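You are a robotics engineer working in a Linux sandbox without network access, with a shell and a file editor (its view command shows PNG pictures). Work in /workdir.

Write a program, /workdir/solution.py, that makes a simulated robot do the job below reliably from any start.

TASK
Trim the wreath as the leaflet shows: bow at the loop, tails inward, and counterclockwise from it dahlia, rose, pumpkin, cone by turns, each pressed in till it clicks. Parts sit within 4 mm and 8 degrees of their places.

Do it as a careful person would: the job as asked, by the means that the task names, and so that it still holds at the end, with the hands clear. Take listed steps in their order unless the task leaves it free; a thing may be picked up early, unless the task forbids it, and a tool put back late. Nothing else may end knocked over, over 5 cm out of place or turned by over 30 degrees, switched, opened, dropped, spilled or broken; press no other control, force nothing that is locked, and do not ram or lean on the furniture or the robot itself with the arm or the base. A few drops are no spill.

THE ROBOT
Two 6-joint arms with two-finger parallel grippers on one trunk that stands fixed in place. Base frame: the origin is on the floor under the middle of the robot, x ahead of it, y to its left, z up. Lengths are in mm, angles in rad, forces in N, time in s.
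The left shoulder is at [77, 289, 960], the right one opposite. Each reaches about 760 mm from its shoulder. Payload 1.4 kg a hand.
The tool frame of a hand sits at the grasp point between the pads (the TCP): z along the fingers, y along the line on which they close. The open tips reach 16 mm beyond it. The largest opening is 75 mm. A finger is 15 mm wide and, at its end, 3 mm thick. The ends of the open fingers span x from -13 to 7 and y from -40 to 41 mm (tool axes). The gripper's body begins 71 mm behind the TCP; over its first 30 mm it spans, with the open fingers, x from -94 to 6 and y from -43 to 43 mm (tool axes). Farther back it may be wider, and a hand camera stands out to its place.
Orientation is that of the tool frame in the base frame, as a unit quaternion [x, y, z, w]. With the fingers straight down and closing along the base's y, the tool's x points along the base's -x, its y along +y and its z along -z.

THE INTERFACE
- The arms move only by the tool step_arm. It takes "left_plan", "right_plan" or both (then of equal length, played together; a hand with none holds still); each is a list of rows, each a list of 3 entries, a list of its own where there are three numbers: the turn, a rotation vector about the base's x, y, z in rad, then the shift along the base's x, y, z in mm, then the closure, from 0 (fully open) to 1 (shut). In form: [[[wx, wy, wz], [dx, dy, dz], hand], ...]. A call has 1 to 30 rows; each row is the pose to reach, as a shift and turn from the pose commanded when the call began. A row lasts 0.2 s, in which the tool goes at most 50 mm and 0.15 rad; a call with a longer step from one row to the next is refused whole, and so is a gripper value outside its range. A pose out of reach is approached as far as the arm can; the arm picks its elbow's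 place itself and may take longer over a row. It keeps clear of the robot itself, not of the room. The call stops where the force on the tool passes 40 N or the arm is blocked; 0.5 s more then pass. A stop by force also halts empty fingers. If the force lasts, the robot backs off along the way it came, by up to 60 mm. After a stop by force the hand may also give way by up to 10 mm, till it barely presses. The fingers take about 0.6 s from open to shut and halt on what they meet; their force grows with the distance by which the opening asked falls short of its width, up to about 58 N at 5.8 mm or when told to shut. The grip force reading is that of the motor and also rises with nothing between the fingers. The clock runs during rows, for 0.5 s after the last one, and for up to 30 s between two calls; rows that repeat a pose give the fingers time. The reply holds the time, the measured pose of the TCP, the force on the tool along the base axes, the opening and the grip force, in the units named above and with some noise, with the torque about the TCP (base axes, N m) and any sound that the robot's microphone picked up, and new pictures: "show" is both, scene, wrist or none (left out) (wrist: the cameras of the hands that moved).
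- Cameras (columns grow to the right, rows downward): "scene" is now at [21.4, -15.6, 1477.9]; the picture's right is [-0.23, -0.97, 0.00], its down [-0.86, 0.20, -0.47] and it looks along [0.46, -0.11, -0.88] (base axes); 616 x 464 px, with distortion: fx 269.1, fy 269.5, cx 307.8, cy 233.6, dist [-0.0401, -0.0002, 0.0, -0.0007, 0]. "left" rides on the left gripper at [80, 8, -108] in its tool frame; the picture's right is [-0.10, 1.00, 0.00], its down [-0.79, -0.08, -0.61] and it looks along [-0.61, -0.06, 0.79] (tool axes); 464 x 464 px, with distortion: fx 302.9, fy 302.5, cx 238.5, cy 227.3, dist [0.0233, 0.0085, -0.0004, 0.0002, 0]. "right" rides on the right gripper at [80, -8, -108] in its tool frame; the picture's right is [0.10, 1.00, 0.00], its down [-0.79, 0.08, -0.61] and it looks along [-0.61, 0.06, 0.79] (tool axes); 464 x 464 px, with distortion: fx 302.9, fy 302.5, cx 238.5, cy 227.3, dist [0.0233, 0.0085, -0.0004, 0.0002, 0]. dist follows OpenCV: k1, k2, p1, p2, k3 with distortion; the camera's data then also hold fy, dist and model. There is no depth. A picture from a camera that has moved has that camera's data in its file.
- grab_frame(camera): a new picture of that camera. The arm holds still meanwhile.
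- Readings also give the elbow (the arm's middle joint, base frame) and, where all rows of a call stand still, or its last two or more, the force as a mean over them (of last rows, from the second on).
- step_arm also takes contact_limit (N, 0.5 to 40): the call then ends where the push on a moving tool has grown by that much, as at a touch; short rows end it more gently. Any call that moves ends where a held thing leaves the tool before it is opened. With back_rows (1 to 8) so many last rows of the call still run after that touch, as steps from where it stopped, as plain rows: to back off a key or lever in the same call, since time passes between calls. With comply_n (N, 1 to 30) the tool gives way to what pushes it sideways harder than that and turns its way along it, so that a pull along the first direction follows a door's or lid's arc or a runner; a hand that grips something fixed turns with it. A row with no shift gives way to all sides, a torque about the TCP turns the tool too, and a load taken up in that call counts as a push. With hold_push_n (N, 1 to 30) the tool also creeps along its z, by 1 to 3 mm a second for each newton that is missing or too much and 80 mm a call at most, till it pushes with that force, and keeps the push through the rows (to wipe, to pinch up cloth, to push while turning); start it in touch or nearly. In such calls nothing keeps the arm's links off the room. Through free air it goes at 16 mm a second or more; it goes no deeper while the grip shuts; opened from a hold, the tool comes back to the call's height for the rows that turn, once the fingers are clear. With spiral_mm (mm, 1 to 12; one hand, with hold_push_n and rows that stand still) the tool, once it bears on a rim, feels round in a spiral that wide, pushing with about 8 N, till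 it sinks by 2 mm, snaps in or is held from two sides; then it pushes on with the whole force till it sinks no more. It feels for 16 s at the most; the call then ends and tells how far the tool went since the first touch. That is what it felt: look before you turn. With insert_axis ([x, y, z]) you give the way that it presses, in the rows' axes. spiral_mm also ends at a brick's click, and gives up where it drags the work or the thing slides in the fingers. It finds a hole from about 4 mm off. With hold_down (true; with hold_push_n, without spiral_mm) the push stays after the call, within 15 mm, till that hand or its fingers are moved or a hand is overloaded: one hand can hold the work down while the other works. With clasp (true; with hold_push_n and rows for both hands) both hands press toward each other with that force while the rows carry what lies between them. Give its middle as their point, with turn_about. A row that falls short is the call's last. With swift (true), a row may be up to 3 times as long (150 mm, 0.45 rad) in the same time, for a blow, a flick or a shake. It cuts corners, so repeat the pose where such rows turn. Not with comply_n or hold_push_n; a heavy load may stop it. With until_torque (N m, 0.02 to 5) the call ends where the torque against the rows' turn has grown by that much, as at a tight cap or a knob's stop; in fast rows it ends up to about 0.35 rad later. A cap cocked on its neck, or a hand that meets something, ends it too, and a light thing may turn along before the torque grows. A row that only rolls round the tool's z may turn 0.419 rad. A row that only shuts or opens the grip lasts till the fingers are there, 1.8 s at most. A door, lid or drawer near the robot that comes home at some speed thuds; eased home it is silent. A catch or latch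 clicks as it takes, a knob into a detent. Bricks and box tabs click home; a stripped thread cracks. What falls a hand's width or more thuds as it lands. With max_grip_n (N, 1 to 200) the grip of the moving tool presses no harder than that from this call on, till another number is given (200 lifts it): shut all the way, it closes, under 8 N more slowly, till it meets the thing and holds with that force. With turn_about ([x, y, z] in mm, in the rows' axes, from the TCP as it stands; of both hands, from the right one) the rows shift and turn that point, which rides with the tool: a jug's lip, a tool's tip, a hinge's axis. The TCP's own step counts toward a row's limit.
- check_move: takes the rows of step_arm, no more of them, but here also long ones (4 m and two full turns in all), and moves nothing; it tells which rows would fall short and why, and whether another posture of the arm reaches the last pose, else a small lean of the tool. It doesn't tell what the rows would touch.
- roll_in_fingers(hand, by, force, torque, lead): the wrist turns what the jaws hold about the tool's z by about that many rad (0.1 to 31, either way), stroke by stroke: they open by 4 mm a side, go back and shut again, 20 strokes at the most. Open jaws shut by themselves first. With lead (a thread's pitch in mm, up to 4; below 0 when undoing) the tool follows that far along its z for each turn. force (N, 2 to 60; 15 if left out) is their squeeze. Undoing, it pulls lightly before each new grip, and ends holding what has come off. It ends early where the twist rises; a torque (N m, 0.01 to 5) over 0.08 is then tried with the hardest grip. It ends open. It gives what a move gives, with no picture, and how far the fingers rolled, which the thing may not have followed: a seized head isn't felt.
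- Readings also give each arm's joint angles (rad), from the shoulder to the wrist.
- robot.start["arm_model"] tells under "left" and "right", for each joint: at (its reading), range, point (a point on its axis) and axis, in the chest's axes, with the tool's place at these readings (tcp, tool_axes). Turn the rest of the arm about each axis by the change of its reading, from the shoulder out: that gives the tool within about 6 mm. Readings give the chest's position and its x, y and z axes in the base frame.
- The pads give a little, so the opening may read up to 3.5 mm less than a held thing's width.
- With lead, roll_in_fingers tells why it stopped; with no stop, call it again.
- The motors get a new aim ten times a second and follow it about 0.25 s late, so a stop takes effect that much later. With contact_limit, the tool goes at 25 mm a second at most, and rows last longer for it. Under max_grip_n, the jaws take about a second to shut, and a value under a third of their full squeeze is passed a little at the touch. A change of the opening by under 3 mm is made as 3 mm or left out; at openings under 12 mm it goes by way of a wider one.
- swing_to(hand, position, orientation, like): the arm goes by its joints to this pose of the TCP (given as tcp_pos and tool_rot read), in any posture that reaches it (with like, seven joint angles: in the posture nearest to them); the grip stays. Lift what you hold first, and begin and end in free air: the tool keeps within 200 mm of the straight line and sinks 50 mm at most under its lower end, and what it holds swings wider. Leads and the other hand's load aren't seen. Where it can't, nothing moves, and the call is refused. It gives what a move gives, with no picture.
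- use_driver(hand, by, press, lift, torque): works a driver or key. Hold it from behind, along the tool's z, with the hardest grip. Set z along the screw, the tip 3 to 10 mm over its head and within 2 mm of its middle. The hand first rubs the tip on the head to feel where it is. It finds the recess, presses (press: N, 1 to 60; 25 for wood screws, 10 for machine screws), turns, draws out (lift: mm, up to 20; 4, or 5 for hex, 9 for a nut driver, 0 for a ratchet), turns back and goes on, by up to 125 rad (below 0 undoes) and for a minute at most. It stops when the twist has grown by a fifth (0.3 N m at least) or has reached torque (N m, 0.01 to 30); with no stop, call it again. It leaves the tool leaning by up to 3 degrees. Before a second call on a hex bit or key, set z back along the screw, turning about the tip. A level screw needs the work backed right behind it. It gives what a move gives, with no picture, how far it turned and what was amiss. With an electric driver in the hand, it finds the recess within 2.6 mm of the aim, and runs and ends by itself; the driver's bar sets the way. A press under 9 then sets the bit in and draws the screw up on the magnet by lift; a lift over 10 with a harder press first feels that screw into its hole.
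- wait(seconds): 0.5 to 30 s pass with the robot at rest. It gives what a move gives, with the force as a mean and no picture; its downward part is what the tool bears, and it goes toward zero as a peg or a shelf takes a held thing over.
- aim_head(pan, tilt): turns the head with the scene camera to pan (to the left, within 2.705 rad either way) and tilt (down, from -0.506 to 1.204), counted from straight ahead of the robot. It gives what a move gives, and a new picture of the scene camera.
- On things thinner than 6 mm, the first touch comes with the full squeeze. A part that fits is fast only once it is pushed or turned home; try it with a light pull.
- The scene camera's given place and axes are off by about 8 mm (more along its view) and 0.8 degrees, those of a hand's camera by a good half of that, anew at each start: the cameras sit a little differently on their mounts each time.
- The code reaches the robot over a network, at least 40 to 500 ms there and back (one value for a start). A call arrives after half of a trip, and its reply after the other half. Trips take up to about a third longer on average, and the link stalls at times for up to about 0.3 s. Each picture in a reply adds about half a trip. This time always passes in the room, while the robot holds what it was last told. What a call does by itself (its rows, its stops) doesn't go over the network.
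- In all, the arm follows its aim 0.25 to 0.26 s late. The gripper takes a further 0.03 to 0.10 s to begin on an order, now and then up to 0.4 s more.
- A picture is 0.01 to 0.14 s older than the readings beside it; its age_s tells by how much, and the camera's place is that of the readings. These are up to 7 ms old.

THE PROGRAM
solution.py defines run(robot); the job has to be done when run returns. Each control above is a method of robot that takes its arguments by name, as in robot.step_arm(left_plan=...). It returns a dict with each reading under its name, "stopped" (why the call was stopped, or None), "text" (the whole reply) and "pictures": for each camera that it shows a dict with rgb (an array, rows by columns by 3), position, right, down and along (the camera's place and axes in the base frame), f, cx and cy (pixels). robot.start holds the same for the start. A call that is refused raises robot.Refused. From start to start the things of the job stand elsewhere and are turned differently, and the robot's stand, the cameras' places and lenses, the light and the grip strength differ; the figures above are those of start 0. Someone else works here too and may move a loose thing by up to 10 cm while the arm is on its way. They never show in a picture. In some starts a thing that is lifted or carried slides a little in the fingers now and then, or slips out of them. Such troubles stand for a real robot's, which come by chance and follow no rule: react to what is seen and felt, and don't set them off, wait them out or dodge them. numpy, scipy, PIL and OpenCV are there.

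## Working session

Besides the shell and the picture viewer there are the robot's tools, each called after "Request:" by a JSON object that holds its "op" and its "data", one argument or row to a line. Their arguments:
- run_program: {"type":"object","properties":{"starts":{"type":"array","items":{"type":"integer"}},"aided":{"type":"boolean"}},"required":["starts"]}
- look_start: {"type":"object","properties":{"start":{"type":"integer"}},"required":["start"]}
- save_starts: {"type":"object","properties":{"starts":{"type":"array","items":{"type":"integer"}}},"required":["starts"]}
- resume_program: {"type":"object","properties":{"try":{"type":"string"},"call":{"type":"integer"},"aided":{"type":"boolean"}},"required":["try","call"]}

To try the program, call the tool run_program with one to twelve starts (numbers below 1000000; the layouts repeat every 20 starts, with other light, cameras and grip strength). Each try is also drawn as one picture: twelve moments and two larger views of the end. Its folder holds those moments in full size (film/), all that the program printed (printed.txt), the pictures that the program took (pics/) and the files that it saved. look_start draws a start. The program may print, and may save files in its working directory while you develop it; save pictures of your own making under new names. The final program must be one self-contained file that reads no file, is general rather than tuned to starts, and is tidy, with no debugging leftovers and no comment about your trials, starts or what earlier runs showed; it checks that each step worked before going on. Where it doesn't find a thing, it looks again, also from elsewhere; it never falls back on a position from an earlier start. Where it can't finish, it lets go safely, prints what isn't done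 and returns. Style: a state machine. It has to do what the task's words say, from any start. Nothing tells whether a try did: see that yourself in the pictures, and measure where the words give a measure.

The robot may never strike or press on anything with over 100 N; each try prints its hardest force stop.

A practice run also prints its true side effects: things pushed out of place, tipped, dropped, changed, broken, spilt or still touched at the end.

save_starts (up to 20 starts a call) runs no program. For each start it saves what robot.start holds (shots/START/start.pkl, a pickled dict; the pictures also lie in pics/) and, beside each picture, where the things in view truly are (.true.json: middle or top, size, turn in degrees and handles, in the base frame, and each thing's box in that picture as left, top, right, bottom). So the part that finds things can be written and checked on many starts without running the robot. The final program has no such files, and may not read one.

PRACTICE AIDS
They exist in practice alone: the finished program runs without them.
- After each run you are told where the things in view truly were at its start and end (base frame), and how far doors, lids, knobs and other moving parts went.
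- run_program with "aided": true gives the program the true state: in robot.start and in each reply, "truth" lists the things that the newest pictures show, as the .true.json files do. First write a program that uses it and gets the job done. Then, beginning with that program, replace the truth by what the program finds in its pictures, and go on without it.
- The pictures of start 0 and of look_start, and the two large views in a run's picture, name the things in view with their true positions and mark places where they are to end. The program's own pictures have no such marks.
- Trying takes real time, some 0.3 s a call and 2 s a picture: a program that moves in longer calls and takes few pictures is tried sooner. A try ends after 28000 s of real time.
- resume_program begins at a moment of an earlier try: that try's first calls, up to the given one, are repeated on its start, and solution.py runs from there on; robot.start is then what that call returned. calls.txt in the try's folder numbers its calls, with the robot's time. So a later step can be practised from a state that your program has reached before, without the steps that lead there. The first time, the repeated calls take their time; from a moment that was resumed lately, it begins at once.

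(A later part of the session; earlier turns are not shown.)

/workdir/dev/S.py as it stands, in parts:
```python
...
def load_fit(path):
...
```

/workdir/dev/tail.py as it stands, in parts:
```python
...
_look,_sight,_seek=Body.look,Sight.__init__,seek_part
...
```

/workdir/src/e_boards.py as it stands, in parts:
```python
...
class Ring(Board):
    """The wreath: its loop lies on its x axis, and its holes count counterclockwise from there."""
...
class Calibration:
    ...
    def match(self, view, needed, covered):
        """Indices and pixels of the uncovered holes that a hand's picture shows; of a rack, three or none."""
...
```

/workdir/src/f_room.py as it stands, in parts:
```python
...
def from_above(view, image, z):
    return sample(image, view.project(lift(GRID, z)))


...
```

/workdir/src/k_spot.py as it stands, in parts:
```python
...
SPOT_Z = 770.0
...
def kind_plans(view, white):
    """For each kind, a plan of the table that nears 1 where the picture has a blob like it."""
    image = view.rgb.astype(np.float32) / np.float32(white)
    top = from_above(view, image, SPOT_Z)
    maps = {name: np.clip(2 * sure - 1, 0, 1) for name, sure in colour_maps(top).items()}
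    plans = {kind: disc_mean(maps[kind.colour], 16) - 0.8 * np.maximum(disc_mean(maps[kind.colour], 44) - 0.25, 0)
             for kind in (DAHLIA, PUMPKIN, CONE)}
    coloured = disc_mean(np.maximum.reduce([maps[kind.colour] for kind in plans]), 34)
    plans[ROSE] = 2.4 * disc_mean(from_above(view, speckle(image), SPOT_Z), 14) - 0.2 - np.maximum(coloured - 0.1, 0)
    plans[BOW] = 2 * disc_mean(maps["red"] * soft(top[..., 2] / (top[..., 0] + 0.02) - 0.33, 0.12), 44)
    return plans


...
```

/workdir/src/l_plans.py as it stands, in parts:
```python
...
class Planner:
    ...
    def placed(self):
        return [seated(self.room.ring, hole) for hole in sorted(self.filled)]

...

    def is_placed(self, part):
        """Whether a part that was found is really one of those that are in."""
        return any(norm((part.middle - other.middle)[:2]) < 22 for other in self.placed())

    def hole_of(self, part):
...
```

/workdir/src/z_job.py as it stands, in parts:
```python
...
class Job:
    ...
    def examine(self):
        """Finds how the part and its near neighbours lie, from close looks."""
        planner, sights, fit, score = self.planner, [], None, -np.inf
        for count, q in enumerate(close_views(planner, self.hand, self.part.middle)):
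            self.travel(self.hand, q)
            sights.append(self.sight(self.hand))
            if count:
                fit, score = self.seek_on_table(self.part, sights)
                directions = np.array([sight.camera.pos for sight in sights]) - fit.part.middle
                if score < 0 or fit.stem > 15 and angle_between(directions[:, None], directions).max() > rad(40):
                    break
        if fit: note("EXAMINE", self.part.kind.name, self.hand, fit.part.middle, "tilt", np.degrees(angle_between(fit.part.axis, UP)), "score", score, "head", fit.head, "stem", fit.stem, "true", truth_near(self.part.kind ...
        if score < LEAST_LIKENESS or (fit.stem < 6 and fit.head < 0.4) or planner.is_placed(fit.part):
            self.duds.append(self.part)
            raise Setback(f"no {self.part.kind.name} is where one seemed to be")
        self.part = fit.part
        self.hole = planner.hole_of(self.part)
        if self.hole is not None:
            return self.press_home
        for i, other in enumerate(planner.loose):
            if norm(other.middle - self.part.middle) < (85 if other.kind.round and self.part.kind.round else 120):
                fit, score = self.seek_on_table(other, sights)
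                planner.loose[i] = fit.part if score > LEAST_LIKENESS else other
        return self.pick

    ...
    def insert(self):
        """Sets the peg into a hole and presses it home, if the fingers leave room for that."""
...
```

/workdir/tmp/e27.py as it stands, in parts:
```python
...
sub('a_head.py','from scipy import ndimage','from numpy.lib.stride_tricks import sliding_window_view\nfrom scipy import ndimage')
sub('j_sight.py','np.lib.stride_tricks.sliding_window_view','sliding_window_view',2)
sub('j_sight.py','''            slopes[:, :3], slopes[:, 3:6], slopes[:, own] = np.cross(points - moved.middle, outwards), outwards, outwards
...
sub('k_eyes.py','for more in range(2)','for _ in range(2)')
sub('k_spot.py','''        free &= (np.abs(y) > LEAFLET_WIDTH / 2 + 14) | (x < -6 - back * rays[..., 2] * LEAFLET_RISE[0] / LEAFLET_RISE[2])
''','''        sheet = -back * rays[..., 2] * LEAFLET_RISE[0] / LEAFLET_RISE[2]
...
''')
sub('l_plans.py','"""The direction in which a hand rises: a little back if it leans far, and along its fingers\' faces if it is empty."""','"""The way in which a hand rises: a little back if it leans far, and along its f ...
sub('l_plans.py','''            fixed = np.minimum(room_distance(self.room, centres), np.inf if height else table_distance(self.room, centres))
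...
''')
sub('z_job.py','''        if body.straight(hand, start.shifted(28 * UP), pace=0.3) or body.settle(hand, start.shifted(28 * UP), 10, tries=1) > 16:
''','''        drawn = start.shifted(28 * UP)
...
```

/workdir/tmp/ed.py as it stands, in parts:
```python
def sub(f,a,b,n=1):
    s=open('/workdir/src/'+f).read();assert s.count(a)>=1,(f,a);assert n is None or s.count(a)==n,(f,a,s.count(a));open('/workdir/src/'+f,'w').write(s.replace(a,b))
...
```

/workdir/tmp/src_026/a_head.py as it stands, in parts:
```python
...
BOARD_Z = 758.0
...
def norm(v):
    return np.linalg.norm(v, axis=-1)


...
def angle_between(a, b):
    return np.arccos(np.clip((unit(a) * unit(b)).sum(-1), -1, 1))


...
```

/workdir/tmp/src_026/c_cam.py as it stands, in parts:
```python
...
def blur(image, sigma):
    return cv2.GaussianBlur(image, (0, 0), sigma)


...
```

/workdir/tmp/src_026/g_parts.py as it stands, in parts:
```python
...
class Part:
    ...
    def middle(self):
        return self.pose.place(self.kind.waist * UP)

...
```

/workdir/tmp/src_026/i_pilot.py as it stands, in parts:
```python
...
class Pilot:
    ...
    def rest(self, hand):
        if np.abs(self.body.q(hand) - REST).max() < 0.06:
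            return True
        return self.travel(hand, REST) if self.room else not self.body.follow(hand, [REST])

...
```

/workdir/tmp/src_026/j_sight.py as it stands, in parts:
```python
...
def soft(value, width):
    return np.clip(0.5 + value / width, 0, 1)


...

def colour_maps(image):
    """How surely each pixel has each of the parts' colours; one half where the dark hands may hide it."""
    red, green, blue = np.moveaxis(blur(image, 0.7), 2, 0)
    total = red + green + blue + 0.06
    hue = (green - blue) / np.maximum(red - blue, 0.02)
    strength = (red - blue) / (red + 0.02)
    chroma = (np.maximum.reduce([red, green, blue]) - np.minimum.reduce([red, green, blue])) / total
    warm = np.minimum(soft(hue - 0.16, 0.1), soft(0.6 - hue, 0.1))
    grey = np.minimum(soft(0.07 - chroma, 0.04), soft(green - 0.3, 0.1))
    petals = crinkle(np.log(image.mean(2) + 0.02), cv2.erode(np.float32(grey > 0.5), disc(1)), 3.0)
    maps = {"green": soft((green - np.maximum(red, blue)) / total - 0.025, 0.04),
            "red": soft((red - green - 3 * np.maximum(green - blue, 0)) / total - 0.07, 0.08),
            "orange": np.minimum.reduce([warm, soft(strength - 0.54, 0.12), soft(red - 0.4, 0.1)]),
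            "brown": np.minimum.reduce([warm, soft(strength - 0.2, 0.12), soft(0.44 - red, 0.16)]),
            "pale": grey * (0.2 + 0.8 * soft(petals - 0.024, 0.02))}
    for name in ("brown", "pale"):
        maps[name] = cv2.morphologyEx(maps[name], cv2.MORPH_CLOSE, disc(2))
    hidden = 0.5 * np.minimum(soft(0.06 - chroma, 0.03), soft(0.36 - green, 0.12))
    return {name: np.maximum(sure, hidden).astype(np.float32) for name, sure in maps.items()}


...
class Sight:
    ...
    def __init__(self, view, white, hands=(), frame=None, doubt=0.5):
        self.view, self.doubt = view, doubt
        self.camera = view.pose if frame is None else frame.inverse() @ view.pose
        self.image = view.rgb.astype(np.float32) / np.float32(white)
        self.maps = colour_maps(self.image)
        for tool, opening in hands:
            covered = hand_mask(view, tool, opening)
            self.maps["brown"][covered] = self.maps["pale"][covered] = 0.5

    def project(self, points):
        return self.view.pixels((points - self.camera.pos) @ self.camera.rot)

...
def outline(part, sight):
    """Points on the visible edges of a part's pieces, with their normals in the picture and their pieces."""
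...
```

View /workdir/tmp/m.png

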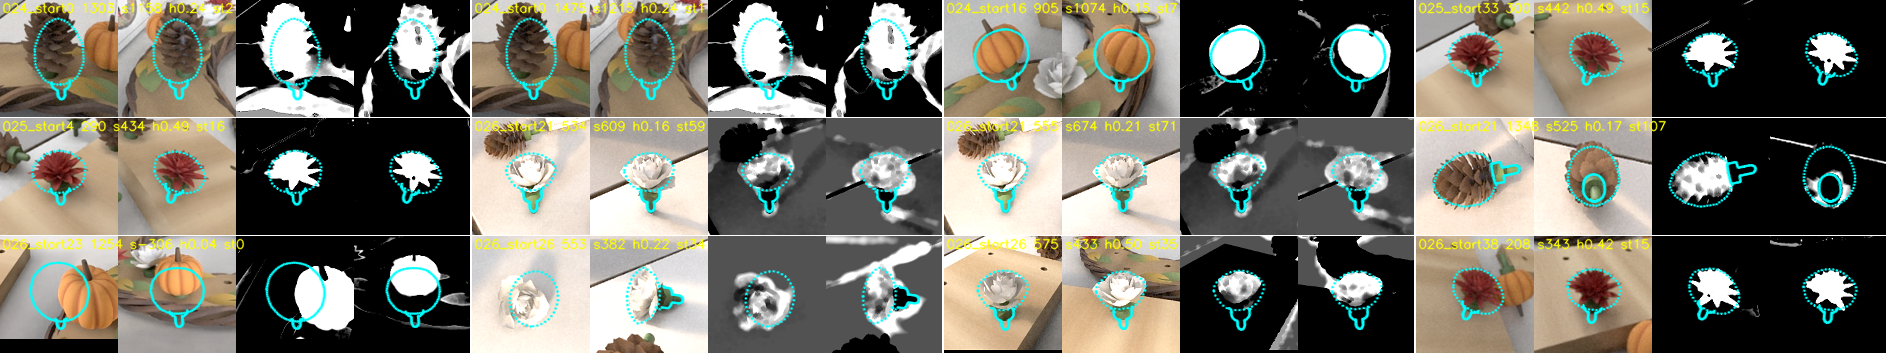

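```bash
cd /workdir && python3 - <<'E'
import sys; sys.path.insert(0,'tmp')
from ed import sub, between
sub('j_sight.py','''def colour_maps(image):''','''def shaded(image, width):
    """An image whose patches of sunlight on the table are dimmed to the light of the rest."""
    sunny = soft(image.min(2) - 1.25, 0.2)
    return image / (1 + blur((image - 1) * sunny[..., None], width) / np.maximum(blur(sunny, width), 0.4)[..., None])


def colour_maps(image):''')
sub('j_sight.py','''        self.maps = colour_maps(self.image)
''','''        self.maps = colour_maps(shaded(self.image, 40.0) if frame is None else self.image)
''')
sub('k_spot.py','top = from_above(view, image, SPOT_Z)','top = shaded(from_above(view, image, SPOT_Z), 12.0)')
sub('l_plans.py','''    def is_placed(self, part):
        """Whether a part that was found is really one of those that are in."""
        return any(norm((part.middle - other.middle)[:2]) < 22 for other in self.placed())
''','''    def is_mistaken(self, part):
        """Whether a part that was found is really one of those that are in, or the ring's dark rim."""
        buried = Ring.outline(part.middle[:2] - self.room.ring.where[:2]) < 5 and part.middle[2] < BOARD_Z + 5
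        return buried or any(norm((part.middle - other.middle)[:2]) < 22 for other in self.placed())
''')
sub('z_job.py','planner.is_placed(fit.part)','planner.is_mistaken(fit.part)')
E
cat > tmp/f2.py <<'E'
import sys,re,copy; sys.path.insert(0,'dev')
from S import *
new=shaded;ims=[];labs=[];n=0
for p in sorted(glob.glob('runs/02[456]*/dev.txt'))[int(sys.argv[1])::2]:
    run=p.split('/')[1]
    if run in('026_start29','026_start53'): continue
    last=None
    for l in open(p):
        m=re.match(r'   #(\d+)',l)
        if m: last=int(m[1])
        if l.startswith('EXAMINE'):
            f='/workdir/runs/%s/fits/%04d_0.pk'%(run,last)
            shaded=new;kind,S1,a,k,fit,sc,truth=load_fit(f);n+=1
            dim=[]
            for s in S1:
                c=np.clip(s.project(fit.part.middle),0,463).astype(int);dim.append((s.image/(new(s.image,40.)+1e-6))[c[1],c[0],1])
            if max(dim)<1.12: continue
            f1,s1=_seek(kind,S1,*a,**k)
            print(run,last,kind.name,'dim %.2f'%max(dim),'score %.0f>%.0f head %.2f>%.2f stem %.0f>%.0f'%(sc,s1,fit.head,f1.head,fit.stem,f1.stem),'moved %.1f turned %.0f'%(norm(f1.part.middle-fit.part.middle),np.degrees(angle_between(f1.part.axis,fit.part.axis))),flush=True)
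print(n)
E
(python3 tmp/f2.py 0 > tmp/o0.txt 2>&1 &) ; python3 tmp/f2.py 1 > tmp/o1.txt 2>&1; sleep 30; cat tmp/o0.txt tmp/o1.txt | cut -c1-170
```

```text
Traceback (most recent call last):
  File "/workdir/tmp/f2.py", line 18, in <module>
    f1,s1=_seek(kind,S1,*a,**k)
          ^^^^^
NameError: name '_seek' is not defined
```

```bash
cd /workdir && pkill -f f2.py; sed -i 's/_seek(kind/seek_part(kind/' tmp/f2.py; (python3 tmp/f2.py 0 > tmp/o0.txt 2>&1 &) ; python3 tmp/f2.py 1 > tmp/o1.txt 2>&1; while pgrep -f f2.py >/dev/null; do sleep 3; done; cat tmp/o0.txt tmp/o1.txt | cut -c1-170
```

```text
025_start18 511 dahlia dim 1.34 score 643>781 head 0.47>0.47 stem 37>57 moved 0.5 turned 0
025_start18 778 rose dim 1.13 score 1196>1328 head 0.66>0.67 stem 32>37 moved 0.5 turned 0
026_start23 440 rose dim 1.16 score 1215>1369 head 0.53>0.53 stem 37>44 moved 0.3 turned 0
026_start23 497 rose dim 1.23 score 1154>1313 head 0.48>0.46 stem 50>54 moved 4.7 turned 4
026_start23 1562 cone dim 1.30 score 1520>1572 head 0.55>0.56 stem 100>102 moved 0.1 turned 0
377
024_start6 207 dahlia dim 1.17 score 498>518 head 0.52>0.54 stem 30>32 moved 0.1 turned 0
025_start30 398 rose dim 1.17 score 1796>1822 head 0.35>0.46 stem 61>64 moved 0.9 turned 0
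026_start21 353 rose dim 1.21 score 1139>1751 head 0.28>0.63 stem 72>77 moved 0.1 turned 0
026_start21 534 rose dim 1.15 score 609>1531 head 0.16>0.60 stem 59>70 moved 0.2 turned 0
026_start21 555 rose dim 1.21 score 674>1473 head 0.21>0.58 stem 71>76 moved 0.1 turned 0
026_start21 813 pumpkin dim 1.16 score 1711>1716 head 0.83>0.83 stem 0>0 moved 0.0 turned 0
026_start21 1042 cone dim 1.14 score 1811>1859 head 0.60>0.61 stem 92>94 moved 0.0 turned 0
026_start26 290 dahlia dim 1.15 score 502>536 head 0.51>0.52 stem 36>35 moved 0.3 turned 0
026_start26 553 rose dim 1.25 score 382>1158 head 0.22>0.47 stem 34>29 moved 1.8 turned 2
026_start26 712 rose dim 1.14 score 460>1305 head 0.26>0.57 stem 36>32 moved 4.1 turned 2
026_start26 743 rose dim 1.15 score 1079>1456 head 0.48>0.61 stem 46>46 moved 2.8 turned 7
026_start26 817 rose dim 1.31 score 672>1515 head 0.49>0.64 stem 50>102 moved 9.9 turned 33
026_start26 1562 cone dim 1.16 score 915>1174 head 0.51>0.56 stem 51>52 moved 1.2 turned 1
026_start50 545 rose dim 1.16 score 1397>1394 head 0.74>0.75 stem 37>37 moved 0.0 turned 0
026_start50 1524 bow dim 1.13 score 3732>3738 head 0.80>0.80 stem 1>1 moved 0.0 turned 0
026_start54 1046 cone dim 1.15 score 1868>1917 head 0.73>0.75 stem 13>13 moved 0.1 turned 0
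372
```

```bash
cd /workdir && ls && wc -l src/* && cat dev/build.py && cat dev/tail.py
```

```text
__pycache__
dev
pics
runs
shots
solution.py
src
start0
tmp
   113 src/a_head.py
   136 src/b_kin.py
    63 src/c_cam.py
   137 src/d_body.py
   228 src/e_boards.py
   178 src/f_room.py
   120 src/g_parts.py
    98 src/h_space.py
   110 src/i_pilot.py
   277 src/j_sight.py
   127 src/k_eyes.py
    72 src/k_spot.py
   286 src/l_plans.py
   118 src/m_insert.py
   414 src/z_job.py
  2477 total
"""build.py final | dev [RUN CALL [STATE]] [file.py ...]"""
import glob,sys,re
s='\n\n'.join(open(f).read() for f in sorted(glob.glob('/workdir/src/*.py')))
a=sys.argv[1:]
if a[0]=='final': s=''.join(l for l in s.splitlines(True) if not l.rstrip().endswith('#dev'))
else:
    s+='\n\n'+open('/workdir/dev/tail.py').read()
    r=[x for x in a[1:] if not x.endswith('.py')]
    if r: s+='\nRESUME=%r\n'%((r[0],int(r[1]),*r[2:]),)
    for x in a[1:]:
        if x.endswith('.py'): s+='\n\n'+open(x).read()
compile(s,'solution','exec');open('/workdir/solution.py','w').write(s)
import resource,sys,pickle,os,time,traceback,io
np.set_printoptions(precision=1,suppress=True,linewidth=200)
class Logged:
    def __init__(s,robot):
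        s.robot=robot;s.start=robot.start;s.Refused=robot.Refused;s.n=0;s.f=open('dev.txt','w');s.p=open('log.pk','wb');s.keep('start',{},robot.start);s.clock=0;s.truth=robot.start.get('truth')
    def keep(s,name,k,r):
        r=dict(r);r['pictures']={c:{**p,'rgb':cv2.imencode('.png',np.ascontiguousarray(p['rgb']))[1]} for c,p in (r.get('pictures') or {}).items()}
        pickle.dump((name,k,r),s.p);s.p.flush()
    def say(s,*a): print(*a,file=s.f,flush=True)
    def __getattr__(s,name):
        def f(**k):
            r=getattr(s.robot,name)(**k);s.n+=1;s.keep(name,k,r);s.clock=r.get('clock',s.clock);s.truth=r.get('truth',s.truth)
            extra=[l for l in r['text'].split('\n') if l and not l.startswith(('left_','right_','chest','head','clock','stops so','right joints','left joints'))]
            h=None if name!='step_arm' else 'left' if 'left_plan' in k else 'right'
            if h: s.say('   #%d'%(s.n+OFFSET),h[0],{a:b for a,b in k.items() if 'plan' not in a} or '',len(k[h+'_plan']),np.array(k[h+'_plan'][-1][1]),'->',np.array(r[h+'_tcp_pos']),'F',np.array(r[h+'_wrist_force']),'w',r[h+'_width'],r[h+'_grasp_force'],'t',r.get('clock'),extra or '')
            else: s.say('   #%d'%(s.n+OFFSET),name,k)
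            return r
        return f
def note(*a): LOG.say(*[('%.2f'%x if isinstance(x,float) else x) for x in a])
def checkpoint(job,state):
    if os.path.exists('/workdir/STOP') or os.path.exists('STOP'): raise KeyboardInterrupt
    note('==',state.__name__,'#%d'%(LOG.n+OFFSET),'t',LOG.clock,'cpu %.0f'%time.process_time(),'mb',resource.getrusage(0).ru_maxrss>>10,time.strftime('%H:%M:%S'))
    if state.__name__ in KEEP:
        robot,job.body.robot=job.body.robot,None;job.body.reading.pop('pictures',None)
        class P(pickle.Pickler):
            def persistent_id(s,o): return o.name if isinstance(o,Kind) else 'class '+o.__name__ if isinstance(o,type) and globals().get(o.__name__) is o and o.__module__==Job.__module__ else None
        P(open('state%d.pk'%(LOG.n+OFFSET),'wb')).dump((job,state.__name__));job.body.robot=robot
def restore(path):
    class U(pickle.Unpickler):
        def persistent_load(s,i): return globals()[i[6:]] if i.startswith('class ') else next(k for k in KINDS if k.name==i)
    return U(open(path,'rb')).load()
KEEP=('choose','examine','pick','inspect','hand_over','insert','press_home')
RESUME=None;OFFSET=0;EXPERIMENT=None
def run(robot):
    global LOG,OFFSET
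    LOG=Logged(robot)
    try:
        if RESUME:
            OFFSET=RESUME[1];job,state=restore('/workdir/runs/%s/state%d.pk'%RESUME[:2]);job.body.robot=LOG
            fresh=Job.__new__(Job);fresh.body=job.body
            if len(RESUME)>2: state=RESUME[2]
            if 'upgrade' in globals(): upgrade(job)
        else: job,state=Job(LOG),'survey'
        if EXPERIMENT: EXPERIMENT(job)
        else: job.run(getattr(job,state))
    except KeyboardInterrupt: print('dev stop')
    except Exception:
        LOG.say(traceback.format_exc());print('CRASH',traceback.format_exc()[-600:])
def _pickler(f):
    class P(pickle.Pickler):
        def persistent_id(s,o): return o.name if isinstance(o,Kind) else 'class '+o.__name__ if isinstance(o,type) and globals().get(o.__name__) is o and o.__module__==Job.__module__ else None
    return P(f)
_look,_sight,_seek=Body.look,Sight.__init__,seek_part
def _look2(s,hand):
    v=_look(s,hand);v.call=LOG.n;return v
def _sight2(s,view,*a,**k):
    _sight(s,view,*a,**k);s.args=(view,a,k)
def overlay(part,sights,size=200,span=62):
    ims=[]
    for s in sights:
        c=s.project(part.middle-6*part.axis);k=size/(2*span*s.scale(part.middle)/1.2);sg=1 if s.view.camera=='scene' else -1
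        M=np.array([[sg*k,0,size/2-sg*k*c[0]],[0,sg*k,size/2-sg*k*c[1]]])
        im=cv2.warpAffine((255*np.clip(s.image[...,::-1]/1.3,0,1)**.7).astype(np.uint8),M,(size,size),flags=cv2.INTER_CUBIC)
        try:
            for p in s.project(outline(part,s)[0])@M[:,:2].T+M[:,2]: cv2.circle(im,(int(p[0]*8),int(p[1]*8)),5,(255,255,0),-1,cv2.LINE_AA,3)
        except Exception: pass
        ims.append(im)
    return np.hstack(ims)
def truth_near(kind,point):
    T=[t for t in LOG.truth or [] if kind.name in t['name']]
    t=min(T,key=lambda t:norm(np.array(t['centre'])-point),default=None)
    return t and (t['centre'],t['tilt'],t['yaw'])
def seek_part(kind,sights,*a,**k):
    fit,score=_seek(kind,sights,*a,**k)
    if isinstance(LOG,Logged):
        import copy
        os.makedirs('fits',exist_ok=True);name='fits/%04d_%d'%(LOG.n+OFFSET,len([f for f in os.listdir('fits') if f.startswith('%04d'%(LOG.n+OFFSET)) and f.endswith('pk')]));S=[]
        for s in sights: v=copy.copy(s.args[0]);v.rgb=None;S.append((v,*s.args[1:]))
        _pickler(open(name+'.pk','wb')).dump((kind,S,a,k,fit,score,LOG.truth));cv2.imwrite(name+'.png',overlay(fit.part,sights))
    return fit,score
Body.look,Sight.__init__=_look2,_sight2
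```

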